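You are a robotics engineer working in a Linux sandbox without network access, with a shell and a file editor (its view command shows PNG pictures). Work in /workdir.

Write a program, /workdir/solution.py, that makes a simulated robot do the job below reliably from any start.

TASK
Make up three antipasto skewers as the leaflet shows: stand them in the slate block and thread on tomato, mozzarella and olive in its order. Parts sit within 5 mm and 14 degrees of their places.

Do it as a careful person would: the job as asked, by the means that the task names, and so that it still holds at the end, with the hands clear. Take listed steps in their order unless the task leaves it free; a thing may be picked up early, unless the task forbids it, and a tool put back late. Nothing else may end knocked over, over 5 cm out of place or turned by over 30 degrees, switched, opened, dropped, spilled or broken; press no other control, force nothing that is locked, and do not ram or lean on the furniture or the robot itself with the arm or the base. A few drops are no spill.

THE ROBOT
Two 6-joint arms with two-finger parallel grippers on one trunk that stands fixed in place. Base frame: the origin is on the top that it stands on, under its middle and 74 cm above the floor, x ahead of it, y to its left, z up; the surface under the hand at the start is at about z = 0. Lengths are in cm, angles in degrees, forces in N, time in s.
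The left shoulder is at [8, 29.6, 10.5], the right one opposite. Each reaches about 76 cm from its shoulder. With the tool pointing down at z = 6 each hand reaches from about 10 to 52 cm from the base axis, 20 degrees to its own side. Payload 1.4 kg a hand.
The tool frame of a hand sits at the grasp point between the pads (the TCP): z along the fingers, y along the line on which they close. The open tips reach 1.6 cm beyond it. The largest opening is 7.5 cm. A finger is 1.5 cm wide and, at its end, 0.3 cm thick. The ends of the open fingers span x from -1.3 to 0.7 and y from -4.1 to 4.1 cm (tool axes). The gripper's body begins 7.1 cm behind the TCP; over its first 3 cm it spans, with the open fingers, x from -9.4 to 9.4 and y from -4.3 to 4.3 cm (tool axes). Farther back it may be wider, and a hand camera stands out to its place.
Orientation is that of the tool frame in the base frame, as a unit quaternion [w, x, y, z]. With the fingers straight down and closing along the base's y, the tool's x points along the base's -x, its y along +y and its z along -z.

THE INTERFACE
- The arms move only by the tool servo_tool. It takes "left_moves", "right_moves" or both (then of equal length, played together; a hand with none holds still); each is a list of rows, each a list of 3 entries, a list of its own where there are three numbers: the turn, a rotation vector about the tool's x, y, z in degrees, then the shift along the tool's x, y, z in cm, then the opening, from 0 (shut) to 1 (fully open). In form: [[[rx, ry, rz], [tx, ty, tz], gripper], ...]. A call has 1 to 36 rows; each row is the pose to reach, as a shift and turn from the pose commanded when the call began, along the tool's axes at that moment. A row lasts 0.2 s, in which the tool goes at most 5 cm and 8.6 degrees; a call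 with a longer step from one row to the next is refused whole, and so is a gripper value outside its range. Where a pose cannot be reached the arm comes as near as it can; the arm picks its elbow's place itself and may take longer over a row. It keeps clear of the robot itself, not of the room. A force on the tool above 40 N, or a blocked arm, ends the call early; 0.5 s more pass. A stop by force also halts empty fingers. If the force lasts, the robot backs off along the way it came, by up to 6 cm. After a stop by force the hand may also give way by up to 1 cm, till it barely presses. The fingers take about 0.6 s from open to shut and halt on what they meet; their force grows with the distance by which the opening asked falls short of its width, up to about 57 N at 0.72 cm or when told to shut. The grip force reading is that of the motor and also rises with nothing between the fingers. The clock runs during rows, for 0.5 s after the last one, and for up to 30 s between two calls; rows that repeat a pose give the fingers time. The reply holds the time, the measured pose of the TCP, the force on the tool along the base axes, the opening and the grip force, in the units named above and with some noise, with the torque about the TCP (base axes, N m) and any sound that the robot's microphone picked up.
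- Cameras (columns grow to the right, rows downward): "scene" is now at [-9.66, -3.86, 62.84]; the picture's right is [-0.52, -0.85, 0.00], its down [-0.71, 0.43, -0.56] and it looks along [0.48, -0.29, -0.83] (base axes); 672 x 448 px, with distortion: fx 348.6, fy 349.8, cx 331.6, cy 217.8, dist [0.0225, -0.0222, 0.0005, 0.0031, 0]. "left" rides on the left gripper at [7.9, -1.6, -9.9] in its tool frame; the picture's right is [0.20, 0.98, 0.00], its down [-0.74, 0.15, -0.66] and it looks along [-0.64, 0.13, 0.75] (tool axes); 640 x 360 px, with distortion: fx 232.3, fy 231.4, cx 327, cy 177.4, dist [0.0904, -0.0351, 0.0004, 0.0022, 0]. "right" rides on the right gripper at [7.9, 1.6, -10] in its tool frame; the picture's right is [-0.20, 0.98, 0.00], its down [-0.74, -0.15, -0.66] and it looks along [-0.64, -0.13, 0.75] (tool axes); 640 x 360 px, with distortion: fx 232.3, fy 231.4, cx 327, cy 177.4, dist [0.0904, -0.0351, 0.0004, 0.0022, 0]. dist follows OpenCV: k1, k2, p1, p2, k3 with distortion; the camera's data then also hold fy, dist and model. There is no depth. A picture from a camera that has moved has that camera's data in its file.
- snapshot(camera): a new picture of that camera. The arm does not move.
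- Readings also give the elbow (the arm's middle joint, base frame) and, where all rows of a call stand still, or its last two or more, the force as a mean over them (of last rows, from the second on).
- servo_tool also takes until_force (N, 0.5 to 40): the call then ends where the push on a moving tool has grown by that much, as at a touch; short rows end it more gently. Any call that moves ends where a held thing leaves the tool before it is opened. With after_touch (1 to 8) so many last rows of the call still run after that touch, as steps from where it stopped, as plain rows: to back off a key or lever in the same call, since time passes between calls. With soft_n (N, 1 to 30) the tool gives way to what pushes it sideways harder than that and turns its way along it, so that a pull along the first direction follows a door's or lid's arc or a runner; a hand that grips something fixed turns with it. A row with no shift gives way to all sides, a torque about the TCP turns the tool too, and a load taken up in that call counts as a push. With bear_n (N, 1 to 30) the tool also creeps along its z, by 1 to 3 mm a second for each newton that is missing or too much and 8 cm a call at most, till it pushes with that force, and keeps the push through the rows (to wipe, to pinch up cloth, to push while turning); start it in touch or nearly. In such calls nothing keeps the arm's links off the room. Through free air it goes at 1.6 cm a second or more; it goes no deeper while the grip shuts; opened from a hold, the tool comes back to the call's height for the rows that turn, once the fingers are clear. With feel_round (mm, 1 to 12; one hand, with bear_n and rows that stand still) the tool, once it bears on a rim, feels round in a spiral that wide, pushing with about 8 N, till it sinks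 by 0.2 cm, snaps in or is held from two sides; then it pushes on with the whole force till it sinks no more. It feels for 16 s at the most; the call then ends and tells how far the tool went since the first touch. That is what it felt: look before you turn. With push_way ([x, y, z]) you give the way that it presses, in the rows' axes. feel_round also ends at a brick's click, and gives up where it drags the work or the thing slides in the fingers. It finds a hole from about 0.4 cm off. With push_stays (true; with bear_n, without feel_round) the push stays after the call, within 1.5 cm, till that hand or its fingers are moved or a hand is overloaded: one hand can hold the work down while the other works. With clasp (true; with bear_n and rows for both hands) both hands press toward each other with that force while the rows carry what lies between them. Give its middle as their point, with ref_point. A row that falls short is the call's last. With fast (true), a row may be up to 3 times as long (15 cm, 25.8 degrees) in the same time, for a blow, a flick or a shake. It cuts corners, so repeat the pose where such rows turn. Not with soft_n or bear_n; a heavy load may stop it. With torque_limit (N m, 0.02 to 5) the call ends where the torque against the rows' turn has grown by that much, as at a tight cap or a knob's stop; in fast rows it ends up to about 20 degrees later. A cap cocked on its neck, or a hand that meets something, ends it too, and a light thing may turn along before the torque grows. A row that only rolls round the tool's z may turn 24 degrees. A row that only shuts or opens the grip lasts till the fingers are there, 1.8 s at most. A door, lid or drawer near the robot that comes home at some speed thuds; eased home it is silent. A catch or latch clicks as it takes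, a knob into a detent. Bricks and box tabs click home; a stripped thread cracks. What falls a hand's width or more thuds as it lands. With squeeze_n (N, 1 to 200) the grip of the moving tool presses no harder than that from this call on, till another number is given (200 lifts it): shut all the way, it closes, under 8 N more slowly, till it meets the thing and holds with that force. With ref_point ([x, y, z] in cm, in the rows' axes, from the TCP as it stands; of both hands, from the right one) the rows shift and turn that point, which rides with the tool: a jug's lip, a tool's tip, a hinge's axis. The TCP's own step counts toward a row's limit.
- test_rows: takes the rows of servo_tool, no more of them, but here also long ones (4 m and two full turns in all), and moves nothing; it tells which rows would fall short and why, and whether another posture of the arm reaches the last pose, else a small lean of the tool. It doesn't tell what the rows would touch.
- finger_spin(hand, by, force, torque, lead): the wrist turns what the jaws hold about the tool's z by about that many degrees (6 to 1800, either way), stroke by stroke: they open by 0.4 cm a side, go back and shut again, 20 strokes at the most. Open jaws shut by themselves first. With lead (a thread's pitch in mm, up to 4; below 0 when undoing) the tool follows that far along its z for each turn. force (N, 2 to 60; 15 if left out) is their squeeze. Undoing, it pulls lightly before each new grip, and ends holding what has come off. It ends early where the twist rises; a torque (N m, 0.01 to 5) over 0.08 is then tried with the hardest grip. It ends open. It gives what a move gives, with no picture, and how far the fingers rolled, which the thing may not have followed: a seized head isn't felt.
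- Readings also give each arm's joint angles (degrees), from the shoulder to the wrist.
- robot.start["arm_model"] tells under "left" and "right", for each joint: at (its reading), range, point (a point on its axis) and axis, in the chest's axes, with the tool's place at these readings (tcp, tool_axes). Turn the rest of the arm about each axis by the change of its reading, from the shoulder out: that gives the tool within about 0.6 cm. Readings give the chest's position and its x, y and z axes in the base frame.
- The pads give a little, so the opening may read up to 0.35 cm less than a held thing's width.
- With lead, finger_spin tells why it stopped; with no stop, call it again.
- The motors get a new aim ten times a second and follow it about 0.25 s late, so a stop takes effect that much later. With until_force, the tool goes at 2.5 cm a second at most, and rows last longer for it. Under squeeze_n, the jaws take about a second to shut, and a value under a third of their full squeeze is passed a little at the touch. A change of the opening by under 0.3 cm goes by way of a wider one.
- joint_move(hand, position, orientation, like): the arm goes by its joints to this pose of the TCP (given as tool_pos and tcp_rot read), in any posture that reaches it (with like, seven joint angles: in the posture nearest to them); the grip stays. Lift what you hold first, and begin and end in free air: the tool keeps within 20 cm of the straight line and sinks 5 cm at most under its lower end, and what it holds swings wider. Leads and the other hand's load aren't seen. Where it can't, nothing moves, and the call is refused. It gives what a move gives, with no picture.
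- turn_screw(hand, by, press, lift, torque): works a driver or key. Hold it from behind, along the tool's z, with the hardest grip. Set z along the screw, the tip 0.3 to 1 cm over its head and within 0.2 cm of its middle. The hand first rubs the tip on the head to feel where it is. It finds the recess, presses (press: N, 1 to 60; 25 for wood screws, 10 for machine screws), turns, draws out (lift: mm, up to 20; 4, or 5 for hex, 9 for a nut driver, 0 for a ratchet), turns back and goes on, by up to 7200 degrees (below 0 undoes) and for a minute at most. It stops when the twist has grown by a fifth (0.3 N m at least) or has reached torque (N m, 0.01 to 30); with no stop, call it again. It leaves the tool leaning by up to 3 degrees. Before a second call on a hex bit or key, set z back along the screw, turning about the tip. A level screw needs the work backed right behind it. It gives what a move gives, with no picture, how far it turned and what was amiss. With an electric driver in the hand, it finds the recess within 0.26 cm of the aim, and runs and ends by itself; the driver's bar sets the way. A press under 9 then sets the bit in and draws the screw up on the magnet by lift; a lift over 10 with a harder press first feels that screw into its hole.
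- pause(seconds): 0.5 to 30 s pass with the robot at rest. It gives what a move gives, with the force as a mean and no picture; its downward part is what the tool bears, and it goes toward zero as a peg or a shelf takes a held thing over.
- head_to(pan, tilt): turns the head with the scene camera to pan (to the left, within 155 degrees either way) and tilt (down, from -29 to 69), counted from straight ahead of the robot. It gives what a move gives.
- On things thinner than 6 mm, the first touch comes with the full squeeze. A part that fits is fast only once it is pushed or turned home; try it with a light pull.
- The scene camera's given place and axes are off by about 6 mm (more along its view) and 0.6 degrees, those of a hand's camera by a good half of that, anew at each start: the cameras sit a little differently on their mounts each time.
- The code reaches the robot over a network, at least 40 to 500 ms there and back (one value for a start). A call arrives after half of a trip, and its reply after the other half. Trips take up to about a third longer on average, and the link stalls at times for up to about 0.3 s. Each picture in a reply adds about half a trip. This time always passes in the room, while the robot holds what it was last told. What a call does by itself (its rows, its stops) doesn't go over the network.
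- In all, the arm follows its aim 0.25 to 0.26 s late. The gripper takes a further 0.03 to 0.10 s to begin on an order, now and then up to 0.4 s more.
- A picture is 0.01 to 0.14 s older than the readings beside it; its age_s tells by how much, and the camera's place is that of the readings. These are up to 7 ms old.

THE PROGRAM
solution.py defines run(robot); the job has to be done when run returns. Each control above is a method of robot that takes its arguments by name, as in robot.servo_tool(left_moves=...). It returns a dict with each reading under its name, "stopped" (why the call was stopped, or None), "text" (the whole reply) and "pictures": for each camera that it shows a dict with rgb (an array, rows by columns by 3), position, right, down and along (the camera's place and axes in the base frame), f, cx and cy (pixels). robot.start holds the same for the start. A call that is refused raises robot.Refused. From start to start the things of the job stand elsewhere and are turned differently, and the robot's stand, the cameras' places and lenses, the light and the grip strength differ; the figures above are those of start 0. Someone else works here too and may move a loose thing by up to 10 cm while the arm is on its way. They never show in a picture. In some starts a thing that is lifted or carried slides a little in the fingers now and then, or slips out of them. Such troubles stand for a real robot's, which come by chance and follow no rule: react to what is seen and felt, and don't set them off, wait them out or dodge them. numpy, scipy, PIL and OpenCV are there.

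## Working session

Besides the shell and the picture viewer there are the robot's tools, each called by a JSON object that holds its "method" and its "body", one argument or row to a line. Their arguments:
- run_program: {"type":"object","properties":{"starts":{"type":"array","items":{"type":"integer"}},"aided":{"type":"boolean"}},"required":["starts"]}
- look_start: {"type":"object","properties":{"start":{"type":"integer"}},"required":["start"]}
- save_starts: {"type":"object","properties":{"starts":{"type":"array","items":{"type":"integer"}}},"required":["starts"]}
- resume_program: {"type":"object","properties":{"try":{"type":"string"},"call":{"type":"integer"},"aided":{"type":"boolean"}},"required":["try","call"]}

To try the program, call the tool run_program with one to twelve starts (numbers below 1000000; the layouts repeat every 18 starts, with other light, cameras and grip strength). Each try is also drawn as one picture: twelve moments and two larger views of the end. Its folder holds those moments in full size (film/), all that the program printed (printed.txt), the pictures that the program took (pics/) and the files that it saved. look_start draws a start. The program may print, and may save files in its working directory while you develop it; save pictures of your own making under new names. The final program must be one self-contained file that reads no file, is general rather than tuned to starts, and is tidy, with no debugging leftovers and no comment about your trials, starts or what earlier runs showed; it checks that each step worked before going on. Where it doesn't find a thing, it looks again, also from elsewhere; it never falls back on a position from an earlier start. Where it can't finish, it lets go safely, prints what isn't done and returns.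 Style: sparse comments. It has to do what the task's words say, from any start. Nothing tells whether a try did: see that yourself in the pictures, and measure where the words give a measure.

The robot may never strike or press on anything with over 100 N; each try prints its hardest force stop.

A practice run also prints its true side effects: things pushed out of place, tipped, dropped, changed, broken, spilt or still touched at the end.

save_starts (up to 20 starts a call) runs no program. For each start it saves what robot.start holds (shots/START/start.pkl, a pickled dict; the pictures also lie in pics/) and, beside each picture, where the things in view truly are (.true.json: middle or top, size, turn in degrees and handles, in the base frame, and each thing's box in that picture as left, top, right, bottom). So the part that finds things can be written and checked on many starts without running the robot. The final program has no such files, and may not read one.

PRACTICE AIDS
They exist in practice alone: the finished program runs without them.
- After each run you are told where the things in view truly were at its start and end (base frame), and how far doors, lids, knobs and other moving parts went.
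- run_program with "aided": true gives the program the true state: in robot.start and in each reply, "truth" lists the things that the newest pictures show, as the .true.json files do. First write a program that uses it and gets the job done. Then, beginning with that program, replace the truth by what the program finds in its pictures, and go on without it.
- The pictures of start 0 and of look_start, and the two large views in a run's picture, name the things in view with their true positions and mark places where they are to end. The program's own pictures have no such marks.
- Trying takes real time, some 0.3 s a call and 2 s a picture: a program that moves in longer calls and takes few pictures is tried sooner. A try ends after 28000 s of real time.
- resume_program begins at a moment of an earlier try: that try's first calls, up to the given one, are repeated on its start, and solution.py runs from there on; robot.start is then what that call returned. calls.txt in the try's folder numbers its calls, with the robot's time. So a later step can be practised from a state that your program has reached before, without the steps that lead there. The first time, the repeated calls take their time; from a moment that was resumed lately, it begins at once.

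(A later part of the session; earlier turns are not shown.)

```bash
cd /workdir && cat dev/p4_arm.py dev/p5_world.py
```

```text
# ---------------------------------------------------------------- the arms

UPPER_ARM, FOREARM, WRIST, ELBOW_KINK = 26.4, 25.22, 7.4, 13.76
TCP_OFFSET = np.array([4.4, 0.0, 16.64])
# Finger sections in the tool frame: z, x of the back edge, x of the front edge, thickness.
FINGER = ((1.6, -0.7, 0.7, 0.3), (0.9, -1.3, 0.7, 0.4), (0.0, -2.0, 0.7, 0.55), (-1.1, -2.8, 0.8, 0.8),
          (-2.5, -3.9, 0.8, 1.3), (-4.0, -5.3, 0.9, 1.9), (-5.3, -7.0, 0.9, 2.3), (-6.3, -9.4, 1.0, 2.4))
FULL_OPENING = 7.5
# Joint friction is repeatable if each joint always arrives from the same side, over this much.
RUN_UP = np.array([1.1, 1.7, 1.7, -1.7, -1.8, 1.7])
# What is calibrated: joint offsets, sag, the camera's shift and turn on its mount, backlash, the stand's shift and tilt.
OFFSETS, SAG, MOUNT, BACKLASH, SHIFT, TILT = (slice(*k) for k in itertools.pairwise((0, 6, 9, 15, 21, 24, 26)))
CAL_MEAN = np.r_[0, 0.4, 0.35, 0, 0, 0, 0.5, -0.1, 0.25, [0] * 12, 0, 0, -0.2, 0, -0.9]
CAL_SPREAD = np.r_[0.5, 0.5, 0.5, 2.5, 2.5, 4, [0.4] * 3, [0.25] * 3, [0.35] * 3, 0.1, [0.07] * 5, [0.3] * 3, 0.2, 0.4]


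def forward(q, base):
    """TCP position, tool rotation and the points shoulder, elbow, wrist and hand pivot."""
    q = np.asarray(q, float)
    Z = about(2, q[..., 0])
    shoulder = base + 2 * Z[..., 0]
    elbow = shoulder + UPPER_ARM * (Z @ about(1, q[..., 1]))[..., 2]
    wrist = elbow + FOREARM * (Z @ about(1, q[..., 1] + q[..., 2] - ELBOW_KINK))[..., 2]
    A = Z @ about(1, q[..., 1:4].sum(-1) - 180)
    pivot = wrist - WRIST * A[..., 2]
    R = A @ about(0, q[..., 4]) @ DOWN @ about(2, q[..., 5])
    return pivot + R @ TCP_OFFSET, R, (shoulder, elbow, wrist, pivot)


def inverse(p, R, base):
    """Joint angles for a tool pose; out of reach, the elbow comes out straight."""
    pivot = p - R @ TCP_OFFSET - base
    q1 = heading(pivot)
    L = np.swapaxes(about(2, q1), -1, -2) @ R
    lean = np.arctan2(L[..., 0, 2], -L[..., 2, 2])
    q5 = np.degrees(np.arcsin(np.clip(L[..., 1, 2], -1, 1)))
    r = norm(pivot[..., :2]) - 2 - WRIST * np.sin(lean)
    h = pivot[..., 2] + WRIST * np.cos(lean)
    bend = np.arccos(np.clip((r * r + h * h - UPPER_ARM ** 2 - FOREARM ** 2) / (2 * UPPER_ARM * FOREARM), -1, 1))
    q2 = np.degrees(np.arctan2(r, h) - np.arctan2(FOREARM * np.sin(bend), UPPER_ARM + FOREARM * np.cos(bend)))
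    q3 = np.degrees(bend) + ELBOW_KINK
    M = np.swapaxes(about(1, -np.degrees(lean)) @ about(0, q5) @ DOWN, -1, -2) @ L
    return np.stack([q1, q2, q3, 180 - np.degrees(lean) - q2 - q3, q5, heading(M[..., 0])], -1)


def joint_error(q, cal):
    """True joint angles less the read ones: offsets, backlash, and sag under gravity."""
    error = np.broadcast_to(cal[OFFSETS] + cal[BACKLASH], np.shape(q)).copy()
    hand = np.sin(np.radians(q[..., 1:4].sum(-1)))
    error[..., 1:4] += cal[SAG] * np.stack([np.sin(np.radians(q[..., 1])) + 0.5 * hand, hand, hand], -1)
    return error


class Arm:
    def __init__(self, robot, side):
        self.robot, self.side = robot, side
        start = robot.start
        model = start["arm_model"][side]
        self.base = np.round(start["chest position"], 1) + [*model["point"][0][:2], model["point"][1][2]]
        low, high = model["range"][0]
        first = sorted(np.array([low, high]) * model["axis"][0][2])
        self.low = np.array([first[0] + 5, -80, 21, -82, -80, -113])
        self.high = np.array([first[1] - 5, 110, 168, 85, 80, 113])
        self.read(start)
        self.aim = Pose(*forward(self.q, self.base)[:2])
        self.opening = self.width
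        self.mount = self.aim.inv() @ View(start["pictures"][side]).pose
        self.cal = CAL_MEAN.copy()
        self.lag = 0.2 * RUN_UP
        self.load = np.zeros((0, 4))
        self.synced = True

    def read(self, reply):
        w, x, y, z = reply[self.side + "_tcp_rot"]
        R = Rotation.from_quat([x, y, z, w]).as_matrix()
        self.q = inverse(np.array(reply[self.side + "_tool_pos"], float), R, self.base)
        self.width = reply[self.side + "_gripper_width"]
        self.force = np.array(reply[self.side + "_wrist_force"], float)

    def stand(self, cal):
        return Pose(self.base + cal[SHIFT], turn([*cal[TILT], 0]))

    def tool(self, q=None, cal=None):
        q, cal = self.q if q is None else q, self.cal if cal is None else cal
        return self.stand(cal) @ Pose(*forward(q + joint_error(q, cal), 0)[:2])

    def eye(self, cal=None):
        return self.mount.nudged((self.cal if cal is None else cal)[MOUNT])

    def solve(self, p, R):
        pose = self.stand(self.cal).inv() @ Pose(p, R)
        true = inverse(pose.p, pose.R, 0)
        return true - joint_error(true - self.cal[OFFSETS], self.cal)

    def reach(self, p, R):
        """Like solve, but the tool leans outward as far as the wrist or the reach makes it."""
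        for _ in range(40):
            q = self.solve(p, R)
            if q[3] < self.high[3] + 1.5 and q[2] > self.low[2] - 3:
                break
            R = turn(about(2, q[0]) @ [0, -1.5, 0]) @ R
        return np.clip(q, self.low - 3, self.high + 1.5)

    def allows(self, q, slack=0):
        return np.all((q >= self.low - slack) & (q <= self.high + slack), -1)

    def hand_balls(self, width, laden):
        """Rows of x, y, z, radius and the room wanted around each ball, in the tool frame."""
        balls = []
        for z, back, front, thick in FINGER:
            r = thick / 2
            for x in np.linspace(back + r, front - r, 2 + int((front - back) / 2.2)):
                z_in = min(z, 1.6 - r) if z > -6 else z - 0.9
                balls += [(x, s * (width / 2 + r), z_in, r, 0.3 + 0.12 * (1.6 - z)) for s in (-1, 1)]
        balls += [(x, y, -7.9, 1.2, 1.0) for x in np.linspace(-8.2, -0.2, 5) for y in (-3.1, -1, 1, 3.1)]
        balls += [(-4.4, 0, z, 3.3, 1.5) for z in (-11, -14)]
        lens = self.mount.p - 0.8 * self.mount.R[:, 2]
        balls += [(*lens, 1.8, 1.2)] + [(x, lens[1] * x / 8, -11.6, 0.8, 1.2) for x in (0, 2, 4, 6)]
        return np.array(balls + [(*b, 0.8) for b in self.load if laden])

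    def body(self, q, width, laden=True):
        """Balls that cover the arm at the joint angles q: centres, radii, wanted room; the last
        nine are the arm's links."""
        tool = self.tool(np.atleast_2d(q))
        p, R, (shoulder, elbow, wrist, pivot) = tool.p, tool.R, forward(inverse(tool.p, tool.R, self.base), self.base)[2]
        hand = self.hand_balls(width, laden)
        links = [pivot, wrist] + [wrist + t * (elbow - wrist) + UP for t in (0.25, 0.5, 0.75)]
        links += [elbow + t * (shoulder - elbow) for t in (0, 0.25, 0.5, 0.75)]
        centres = np.concatenate([np.einsum("nij,mj->nmi", R, hand[:, :3]) + p[:, None], np.stack(links, 1)], 1)
        return (centres, np.r_[hand[:, 3], 5, 4.5, 4.5, 4.5, 5, 6, 5, 4.2, 4.2],
                np.r_[hand[:, 4], [2.0] * 9], (shoulder, elbow))

    def rods(self):
        centres, radii, _, _ = self.body(self.q, self.width)
        foot = self.base * [1, 1, 0]
        return [(c, c, r + 0.6) for c, r in zip(centres[0], radii)] + [(foot + 2 * UP, self.base + 2 * UP, 5.0)]

    def plate(self):
        return box_corners([-4.5, -11, 0], [4.5, 11, 0]) + self.base * [1, 1, 0]

    def hide_hand(self, view, tool):
        for s in (-1, 1):
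            for sections in (FINGER[:4], FINGER[3:7]):
                view.hide(tool([[x, s * (self.width / 2 + t), z] for z, back, front, thick in sections
                                for x in (back, front + 0.1) for t in (-0.02, thick)]), 3)
            view.hide(tool(box_corners([-8, s * self.width / 2, -7], [1, s * (self.width / 2 + 2.4), -5.2])), 6)
        view.hide(tool(box_corners([-9, -5, -9], [1.2, 5, -6.3])), 5)

    def rows(self, path, opening):
        p, R, _ = forward(np.array(path), self.base)
        grip = float(np.clip(opening / FULL_OPENING, 0, 1))
        return [[turn_of(self.aim.R.T @ r).tolist(), self.aim.local(x).tolist(), grip] for x, r in zip(p, R)]

    def commanded(self):
        return inverse(self.aim.p, self.aim.R, self.base)

    def play(self, path, opening=None, **options):
        """Runs one row for each set of joint angles; gives the reason if it was stopped."""
        self.opening = self.opening if opening is None else opening
        for k in range(0, len(path), 22):
            part = path[k:k + 22]
            reply = self.robot.servo_tool(**{self.side + "_moves": self.rows(part, self.opening)}, **options)
            self.read(reply)
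            self.aim = Pose(*forward(part[-1], self.base)[:2])
            off = Pose(*forward(self.q, self.base)[:2])
            astray = "out of reach" in reply["text"] or norm(off.p - self.aim.p) > 3.5
            note("   CALL off", off.p - self.aim.p, self.q - part[-1], self.q, [l for l in reply["text"].split("\n") if "of reach" in l]) if norm(off.p - self.aim.p) > 2.2 or astray else None
            if reply["stopped"] or astray:
                self.aim, self.synced = off, False
                return reply["stopped"] or "it fell short"
        return None

    def steps(self, points, pace=4.0, start=None):
        """The joint path through these points, cut into rows of at most pace cm."""
        path = [self.commanded() if start is None else start]
        for q in points:
            fine = np.linspace(path[-1], q, 9)
            p, R, _ = forward(fine, self.base)
            spin = np.degrees(Rotation.from_matrix(np.swapaxes(R[:-1], 1, 2) @ R[1:]).magnitude())
            n = int(np.ceil(8 * max(norm(np.diff(p, axis=0)).max() / pace, spin.max() / 7.5, 1e-3)))
            path += list(np.linspace(path[-1], q, n + 1)[1:])
        return path[1:]

    def glide(self, points, pace=4.0, **options):
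        return self.play(self.steps(points, pace), **options)

    def straight(self, by, pace=1.5, **options):
        tool, n = self.tool(self.commanded()), int(np.ceil(norm(by) / pace))
        points = [self.reach(tool.p + t * by, tool.R) for t in np.linspace(0, 1, n + 1)[1:]]
        return self.glide(points, pace + 0.2, **options)

    def grip(self, opening, **options):
        return self.play([self.commanded()] * 2, opening, **options)

    def sync(self):
        """Makes the robot's commanded pose known again after a stop, by a tiny absolute move."""
        if not self.synced:
            x, y, z, w = Rotation.from_matrix(self.aim.R).as_quat()
            try:
                self.read(self.robot.joint_move(hand=self.side, position=self.aim.p.tolist(),
                                                orientation=[w, x, y, z]))
                self.synced = True
            except self.robot.Refused:
                pass

    def settle(self, pose, point=np.zeros(3), within=0.06, tries=4):
        """Brings the tool to a pose exactly, judged by a point that rides with it."""
        self.sync()
        goal = self.solve(pose.p, pose.R)
        for _ in range(tries):
            q = goal + self.lag
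            first = self.steps([q - RUN_UP], 2.5)
            stopped = self.play(first + [q - t * RUN_UP for t in (1, 0.75, 0.5, 0.25, 0)])
            if stopped:
                return stopped
            self.lag = np.clip(self.lag + 0.7 * (goal - self.q), -1.5, 1.5)
            miss = self.tool()(point) - pose(point)
            if norm(miss[:2]) < within and abs(miss[2]) < 0.2:
                break
        return None

    def look(self):
        view = View(self.robot.snapshot(camera=self.side)["pictures"][self.side])
        read = view.pose @ self.mount.inv()
        self.q = inverse(read.p, read.R, self.base)
        view.pose = self.tool() @ self.eye()
        self.hide_hand(view, self.tool())
        return view


# ---------------------------------------------------------------- what is in the way

WORK_RADIUS = 52.0
HOPELESS = -5.0
GROUNDS = ("table", "skewer", "slate")
HEAD_POST = np.array([0.0, 0, 4]), np.array([-13.0, 0, 60])


class Setback(Exception):
    """A step that did not work."""


class Missing(Setback):
    """A piece that is nowhere to be seen."""


def box_distance(points, size):
    d = np.abs(points - [0, 0, size[2] / 2]) - np.array(size) / 2
    return norm(np.maximum(d, 0)) + np.minimum(d.max(-1), 0)


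def rod_distance(points, a, b):
    run, d = b - a, points - a
    t = np.clip(np.sum(d * run, -1) / (np.sum(run * run, -1) + 1e-9), 0, 1)
    return norm(d - t[..., None] * run)


def leaflet_distance(points):
    a, _, _, d = LEAFLET_FACE
    front = (points - a) @ unit(np.cross([1.0, 0, 0], d - a))
    back = (points - d) @ unit(np.cross(d - LEAFLET_FOOT[3], [1.0, 0, 0]))
    profile = np.maximum(np.maximum(front, back), points[..., 2] - d[2]) - 0.3
    side = np.abs(points[..., 0]) - abs(d[0])
    return np.hypot(np.maximum(profile, 0), np.maximum(side, 0)) + np.minimum(np.maximum(profile, side), 0)


class Piece:
    """A piece of food by its centre and bore, or a skewer by its handle's end and its pin."""

    def __init__(self, kind, point, axis=UP, doubt=0.0, on=None):
        self.kind, self.point, self.axis = kind, np.array(point, float), unit(axis)
        self.doubt, self.on = doubt, on
        self.view = self.latest = None
        self.looks = self.sightings = self.failures = 0
        self.tried = []

    def along(self, distance):
        return self.point + np.multiply.outer(distance, self.axis)

    def seen_from(self, pose):
        return Piece(self.kind, pose.local(self.point), self.axis @ pose.R)

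    def edges(self, eye):
        if self.kind == "skewer":
            sunk = max(BLOCKS[self.on][2] - self.point[2], 0.01) if self.on else 0
            return handle_edges(self.point, self.axis, eye, sunk)
        return food_edges(self.kind, self.point, self.axis, eye)

    def pixels(self, view, scale):
        """The outline in a view, scaled about its middle."""
        rim = view.project(self.edges(view.pose.p)[0])
        return rim.mean(0) + scale * (rim - rim.mean(0))

    def fitted(self, view, shift, swivel=0.01, slide=0.01, depth=0.01, blur=0.35, pivot=None,
               reaches=(7, 5, 3, 2, 2), shaded=False):
        """The piece as a view shows it, and the fit. It may have shifted by so much, swivelled about the
        pivot, and slid along its axis and the line of sight; edges may seem off all round by the blur.
        A shaded piece's underside is left out."""
        pivot = self.point if pivot is None else pivot
        sight = unit(self.point - view.pose.p)
        view = view.seeking(self.kind, self.pixels(view, 0.6))
        used = unit(self.edges(view.pose.p)[0] - self.point)[:, 2] > -0.3 if shaded else slice(None)

        def moved(x):
            M = turn(x[3:6])
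            return Piece(self.kind, pivot + M @ (self.along(x[6]) - pivot) + x[:3] + x[7] * sight, M @ self.axis, on=self.on)

        def outline(x):
            uv, normal = view.outline(*moved(x).edges(view.pose.p))
            normal *= np.sign(np.sum(normal * (uv - uv.mean(0)), 1))[:, None]
            return (uv + x[8] * normal)[used], normal[used]

        blur = 0.01 if self.kind == "skewer" else blur
        spread = np.r_[np.broadcast_to(shift, 3), np.broadcast_to(swivel, 3), slide, depth, blur]
        fit = Fit(view, outline, np.zeros(9), spread, reaches)
        return moved(fit.x), fit

    def rods(self):
        if self.kind != "skewer":
            return [(self.point, self.point, max(SHAPES[self.kind][0], SHAPES[self.kind][2]))]
        return [(self.along(HANDLE_RADIUS), self.along(HANDLE_LENGTH), HANDLE_RADIUS),
                (self.point, self.along(SKEWER_LENGTH), 0.5)]


class Table:
    def __init__(self):
        self.plans, self.pieces, self.vacant = {}, [], []

    def pose(self, name):
        return Pose.flat(*self.plans[name])

    def shift(self, move):
        """Moves all that is known but slate and holder, and what stands in them."""
        for name in {"board", "leaflet"} & set(self.plans):
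            self.plans[name] = (move @ self.pose(name)).plan()
        for piece in self.pieces:
            if piece.on is None:
                piece.point = move(piece.point)

    def place(self, name, plan):
        """Gives a block a new plan; what stands in it goes along."""
        move = Pose.flat(*plan) @ self.pose(name).inv()
        for piece in self.pieces:
            if piece.on == name:
                piece.point, piece.axis = move(piece.point), move.R @ piece.axis
        self.plans[name] = plan

    def loose(self, kind):
        return [p for p in self.pieces if p.kind == kind and p.on != "slate"]

    def standing(self, point):
        """The skewer in the slate under a point, and what is on it."""
        return [p for p in self.pieces if p.on == "slate" and norm((p.point - point)[:2]) < 2]

    def unhidden(self, view, piece):
        """A view in which all other pieces before this one count as hidden."""
        depth = norm(piece.point - view.pose.p)
        return view.without([rod for p in self.pieces if p is not piece and norm(p.point - view.pose.p) < depth
                             for rod in p.rods()])

    def hull(self, name):
        if name == "leaflet":
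            return self.pose(name)(np.r_[LEAFLET_FACE, LEAFLET_FOOT])
        x, y, z = BLOCKS[name]
        return self.pose(name)(box_corners([-x / 2, -y / 2, 0], [x / 2, y / 2, z]))

    def food_at(self, view, kind, uv):
        """The piece that best explains a blob: standing or lying, on the table or on a block."""
        found = []
        for axis in (UP, *about(2, np.arange(0, 180, 36.0))[:, :, 0]):
            for level in (0.0, BOARD[2], HOLDER[2], SLATE[2]):
                point = view.on_level(uv, level + half_height(kind, axis))
                if any(self.level(p) == level for p in ring(point, 1.5, 8)[0]):
                    piece, fit = Piece(kind, point, axis).fitted(view, [1, 1, 0.2], [0.01, 0.01, 20],
                                                                 reaches=(5, 3, 2, 2), shaded=kind == "mozzarella")
                    doubt = fit.surprise ** 2 + 2 * (self.level(piece.point) != level) + 2 * (axis[2] == 0)
                    found.append((fit.count - doubt, piece, fit))
            _, piece, fit = max(found, key=lambda f: f[0])
            if kind != "olive" or fit.share > 0.93:
                break
        inside, outside = piece.pixels(view, 0.6), piece.pixels(view, 1.5)
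        if (fit.count >= 13 and fit.share > 0.5 and view.share(inside, kind) > 0.5
                and view.share(outside, kind) < 0.35 and view.share(outside, *GROUNDS) > 0.5):
            gap = view.pose.p - piece.point
            piece.doubt = 0.009 * max(norm(gap), 18) * (norm(gap) / max(gap[2], 1)) ** 1.5
            return piece

    def take_stock(self, view, reach):
        """Brings the list of loose food within this reach of the camera up to date with a view."""
        source = view
        view = view.without([rod for p in self.pieces if p.on for rod in p.rods()],
                            [self.hull(name) for name in ("leaflet", "holder") if name in self.plans])
        for kind in SHAPES:
            known = self.loose(kind)
            found = [self.food_at(view, kind, uv) for uv in food_blobs(view, kind, reach)]
            found = [p for p in found if p and norm(p.point - self.pose("slate").p) < WORK_RADIUS]
            for old, new in sorted(itertools.product(known, found), key=lambda k: norm((k[0].point - k[1].point)[:2])):
                gap = old.point - new.point
                if old in known and new in found and norm(gap[:2]) < 1.5 + 1.5 * max(old.doubt, new.doubt):
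                    known.remove(old)
                    found.remove(new)
                    old.view, old.latest, old.sightings = source, new, old.sightings + 1
                    aside = norm(np.cross(gap, unit(new.point - view.pose.p)))
                    if new.doubt < 1.3 * old.doubt or aside > 0.8 + new.doubt:
                        old.point, old.doubt = new.point, new.doubt
            # A close look that showed nothing outweighs a distant one.
            self.pieces += [Piece(kind, p.point, UP, p.doubt) for p in found
                            if norm(p.point - view.pose.p) < 45 or all(norm(p.point - spot) > 3 for spot in self.vacant)]
            for piece in known:
                spot = piece.pixels(view, 0.7)
                grounds = GROUNDS if self.level(piece.point) == SLATE[2] else GROUNDS[:2]
                if (norm(piece.point - view.pose.p) < reach and view.shows(spot).all()
                        and view.share(spot, *grounds) - view.share(spot, kind) > 0.75):
                    self.forget(piece)

    def forget(self, piece):
        self.pieces.remove(piece)
        self.vacant.append(piece.point)

    def level(self, point):
        """Height of the surface at a place."""
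        for name, size in BLOCKS.items():
            if name in self.plans and np.all(np.abs(self.pose(name).local(point)[:2]) < np.array(size[:2]) / 2):
                return size[2]
        return 0.0

    def distance(self, points, skip=()):
        near = points[..., 2].copy()
        for name, size in BLOCKS.items():
            if name in self.plans:
                near = np.minimum(near, box_distance(self.pose(name).local(points), size))
        if "leaflet" in self.plans:
            near = np.minimum(near, leaflet_distance(self.pose("leaflet").local(points)) - 0.7)
        for a, b, r in [rod for p in self.pieces if p not in skip for rod in p.rods()]:
            near = np.minimum(near, rod_distance(points, a, b) - r)
        return near


class Mover:
    """Plans and runs an arm's moves among the things on the table."""

    def __init__(self, arm, other, table):
        self.arm, self.other, self.table = arm, other, table
        self.random = np.random.default_rng(0)

    def distance(self, points, skip):
        """From the things, the head's post and the other arm."""
        near = np.minimum(self.table.distance(points, skip), rod_distance(points, *HEAD_POST) - 2.5)
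        near = np.minimum(near, rod_distance(points, np.zeros(3), 6 * UP) - 5.4)
        balls, sizes, _, _ = self.other.body(self.other.q, self.other.width)
        for ball, size in [*zip(balls[0, -9:], sizes[-9:]), *zip(balls[0, :-9:5], sizes[:-9:5] + 2.5)]:
            near = np.minimum(near, norm(points - ball) - size)
        return near

    def own_distance(self, points, shoulder, elbow):
        foot = self.arm.base * [1, 1, 0]
        return np.min([rod_distance(points, foot, self.arm.base) - 4.5, box_distance(points - foot, (7.5, 20.5, 1.6)),
                       rod_distance(points, shoulder[:, None], elbow[:, None]) - 3.5], 0)

    def room(self, q, width=None, skip=(), slack=0):
        """For each set of joint angles, the least clearance as a share of the wanted one: of the
        hand as it is, or of the empty hand with this opening."""
        arm = self.arm
        centres, radii, wanted, upper_arm = arm.body(q, width or max(arm.opening, arm.width), laden=not width)
        gaps = self.distance(centres, skip) - radii
        gaps[:, :-8] = np.minimum(gaps, (self.own_distance(centres, *upper_arm) - radii) / 2)[:, :-8]
        return np.where(arm.allows(np.atleast_2d(q), slack), 0, -9) + (gaps / wanted).min(1)

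    def sight_room(self, q, point):
        """For each set of joint angles, by how much the hand camera's line to a point clears all else."""
        arm = self.arm
        tool = arm.tool(q)
        spots = point + np.linspace(0.12, 0.9, 9)[:, None] * (tool.p + tool.R @ arm.mount.p - point)[:, None]
        skip = [p for p in self.table.pieces if norm((p.point - point)[:2]) < 2]
        return np.minimum(self.distance(spots, skip), self.own_distance(spots, *forward(q, arm.base)[2][:2]) - 1.5).min(1)

    def raised(self, q, by):
        tool = self.arm.tool(q)
        return np.clip(self.arm.reach(tool.p + by * UP, tool.R), self.arm.low, self.arm.high)

    def detours(self, start, goal):
        yield []
        step = self.arm.tool(goal).p[2] - self.arm.tool(start).p[2]
        for h in (2, 5, 9, 14, 20):
            first, last = self.raised(start, h + max(step, 0)), self.raised(goal, h + max(-step, 0))
            yield from ([first], [last], [first, last])
        for k in range(260):
            points = [self.raised(q, self.random.uniform(0, 16)) for q in (start, goal)]
            points.insert(1, self.raised((start + goal) / 2, self.random.uniform(5, 25)))
            spread = np.outer([0.3, 1, 0.3], [10, 15, 15, 15, 15, 15]) * (0.5 + k / 130)
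            yield list(np.clip(points + self.random.normal(0, spread), self.arm.low + 1, self.arm.high - 1))

    def route(self, goal):
        """Points of a way to the goal that nowhere comes closer to things than its ends have to."""
        arm = self.arm
        start = np.clip(arm.commanded(), arm.low, arm.high)
        best, found = -0.5, None
        for k, points in enumerate(self.detours(start, goal)):
            path = np.array([start] + arm.steps(points + [goal], 1.3, start))
            room = self.room(path, slack=4)
            gone = np.r_[0, np.cumsum(norm(np.diff(forward(path, arm.base)[0], axis=0)))]
            wanted = np.minimum(np.minimum(room[0] + gone / 10, room[-1] + (gone[-1] - gone) / 10), 2)
            margin = ((room - wanted) / np.maximum(wanted, 0.6)).min()
            if margin > best:
                best, found = margin, points + [goal]
            if best > -0.15 - k / 1000:
                break
        return found

    def choose(self, R, worth, *stations):
        """Of these attitudes the worthiest, by its index, in which the tool gets to its place at each
        station in turn without the robot meeting itself. None if there is none."""
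        arm = self.arm
        for _ in range(16):
            k = worth.argmax()
            if worth[k] < HOPELESS:
                break
            first, *rest = (arm.solve(places[k], R[k]) for places in stations)
            way = self.route(first)
            if way is not None:
                way = arm.steps(way)
                way = way[::-max(len(way) // 12, 1)][::-1] + [q + t * RUN_UP for q in rest for t in (-1, 0.7)]
                text = arm.robot.test_rows(**{arm.side + "_moves": arm.rows(way, arm.opening)})["text"]
                if "fall short" not in text:
                    return k
                note("    test", text)
            like = Rotation.from_matrix(R @ R[k].T).magnitude() / 0.3 + norm(stations[0] - stations[0][k]) / 10
            worth = worth - 0.6 * np.exp(-like ** 2)
            worth[k] = 2 * HOPELESS
        return None

    def escape(self):
        """Lifts the hand a little, or moves it aside where that gains room sooner."""
        arm, tool = self.arm, self.arm.tool()
        ways = attitude(*grid(np.arange(0, 360, 20.0), [90, 120, 150, 180]))[..., 2]
        rooms = [self.room([arm.reach(tool.p + d * way, tool.R) for way in ways], slack=4) for d in (1, 2, 4, 7)]
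        arm.straight(7 * ways[np.argmax(np.minimum(rooms, 3).mean(0) + 0.5 * ways[:, 2])])

    def swing(self, goal):
        """Travels to these joint angles, with the first joint turned aside if there is too little room."""
        goals = goal + np.outer([0, 5, -5, 10, -10, 20, -20, 30, -30], np.eye(6)[0])
        self.travel(goals[np.minimum(self.room(goals), 2.5).argmax()])

    def travel(self, goal):
        arm = self.arm
        points = self.route(goal)
        if points is None:
            raise Setback("no free way for the arm")
        arm.sync()
        path = []
        for q in points:
            path += arm.steps([q], 3.0, path[-1] if path else None) + [q]
        stopped = arm.play(path)
        if stopped:
            raise Setback("the arm was stopped on its way: " + stopped)
```

```bash
cd /workdir && cat dev/p6_eye.py
```

```text
# ---------------------------------------------------------------- measuring with the hand camera

class Eye:
    """Keeps the arm's calibration and the places of slate and holder up to date, picture by picture."""

    MARKERS = ("slate", "holder")

    def __init__(self, arm, table):
        self.arm, self.table = arm, table
        self.n = len(CAL_SPREAD)
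        self.cov = np.diag(np.r_[CAL_SPREAD, np.zeros(6)] ** 2)
        self.cov[self.n:, self.n:] = np.kron([[1, 0.8], [0.8, 1]], 0.8 ** 2 * np.eye(3))
        # Whatever the joints' errors are, the read position is about right in the middle of the work.
        slate = table.pose("slate").p
        q = arm.solve(slate + 10 * UP, attitude(heading(slate - arm.base), 15))
        mix = np.eye(self.n + 6)
        mix[SHIFT, OFFSETS] = np.transpose([arm.tool(q).p - arm.tool(q, arm.cal + e).p for e in np.eye(self.n)[OFFSETS]])
        self.cov = mix @ self.cov @ mix.T
        self.locked = set()

    def span(self, name):
        k = self.n + 3 * self.MARKERS.index(name)
        return slice(k, k + 3)

    def forgetting(self, span, spread):
        cov = self.cov.copy()
        cov[span, :] = cov[:, span] = 0
        cov[span, span] = np.diag(np.square(spread))
        return cov

    def loosened(self, cov, by):
        return cov + np.diag(by ** 2 * (np.arange(len(cov)) < OFFSETS.stop))

    def camera(self, x):
        return self.arm.tool(cal=x[:self.n]) @ self.arm.eye(x[:self.n])

    def state(self):
        return np.concatenate([self.arm.cal] + [self.table.plans[name] for name in self.MARKERS])

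    def fit(self, view, name, cov, start=None):
        mean = self.state()
        points, tangents = edges_of(name, (mean if start is None else start)[self.span(name)], view)

        def outline(x):
            pose = Pose.flat(*x[self.span(name)])
            return view.at(self.camera(x)).outline(pose(points), tangents @ pose.R.T)

        return Fit(view, outline, mean, cov, (5, 3, 2, 2) if start is None else (8, 6, 4, 3, 2, 2), start)

    def rough(self, view, name, plan, cov):
        """The state that brings a marker to where the view shows it."""
        corners = box_corners(*np.outer([-0.5, 0.5], BLOCKS[name]) + [0, 0, BLOCKS[name][2] / 2])[1::2]
        uv, x, root = view.project(Pose.flat(*plan)(corners)), self.state(), np.linalg.cholesky(cov)

        def misses(e):
            y = x + root @ e
            return np.r_[e, (view.at(self.camera(y)).project(Pose.flat(*y[self.span(name)])(corners)) - uv).ravel() / 4]

        return x + root @ least_squares(misses, np.zeros(len(x)), max_nfev=6).x

    def search(self, view, name, cov):
        """Fits of a marker from where its colour shows."""
        old = self.table.plans[name]
        plan, score = find_block([view], BLOCKS[name], COLOURS[name], norm(GRID - old[:2]) < 14 + BLOCKS[name][0] / 2)
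        yaw = old[2] + wrap(plan[2] - old[2], 180)
        for slide in ((0, 0), (-1.5, 0), (1.5, 0), (0, -1), (0, 1), (-3, 0), (3, 0), (-5, 0), (5, 0)) if score > 0.25 else ():
            fit = self.fit(view, name, cov, self.rough(view, name, np.r_[Pose.flat(*plan)([*slide, 0])[:2], yaw], cov))
            if fit.surprise < 5 and fit.count > 30:
                yield fit

    def sight(self, view, name):
        """Corrects the state by a marker. Tells whether it matched, or None if too little of it shows."""
        view.pose = self.camera(self.state())
        fit = first = self.fit(view, name, self.cov)
        if fit.seen > 30 and fit.share < 0.88:
            for other in self.search(view, name, self.loosened(self.cov, 0.3)):
                fit = max(fit, other, key=lambda f: f.merit)
                if fit.share > 0.88:
                    break
            note("      searched", name, fit.seen, fit.count, fit.x[self.span(name)] - self.table.plans[name])
        if fit.seen > 30 and fit.share < 0.7:
            # That the marker itself was moved is believed only on a much better match.
            fits = self.search(view, name, self.forgetting(self.span(name), [5, 5, 15]))
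            fit = next((f for f in fits if f.share > 0.9 and f.merit > max(70, 1.5 * fit.merit)), fit)
            note("      MOVED", name, fit.seen, fit.count, fit.x[self.span(name)] - self.table.plans[name]) if fit.share > 0.9 else None
        note("    sight", name, fit.seen, fit.count, round(fit.surprise, 1)) if fit.seen else None
        if fit.count >= (10 if name in self.locked else 60) and fit.share > 0.78 and fit.surprise < 7:
            self.arm.cal, self.cov = fit.x[:self.n], (fit.cov + fit.cov.T) / 2
            self.locked.add(name)
            for each in self.MARKERS:
                self.table.place(each, fit.x[self.span(each)])
            return True
        return False if first.seen >= 14 else None

    def look(self, held=None):
        arm = self.arm
        arm.cal[BACKLASH] = 0
        self.cov = self.loosened(self.forgetting(BACKLASH, CAL_SPREAD[BACKLASH]), 0.02)
        view = arm.look()
        things = self.table.pieces + ([held.seen_from(arm.tool().inv())] if held else [])
        clear = view.without([rod for thing in things for rod in thing.rods()])
        view.sighted = {name: self.sight(clear, name) for name in self.MARKERS}
        view.pose = self.camera(self.state())
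        return view
```

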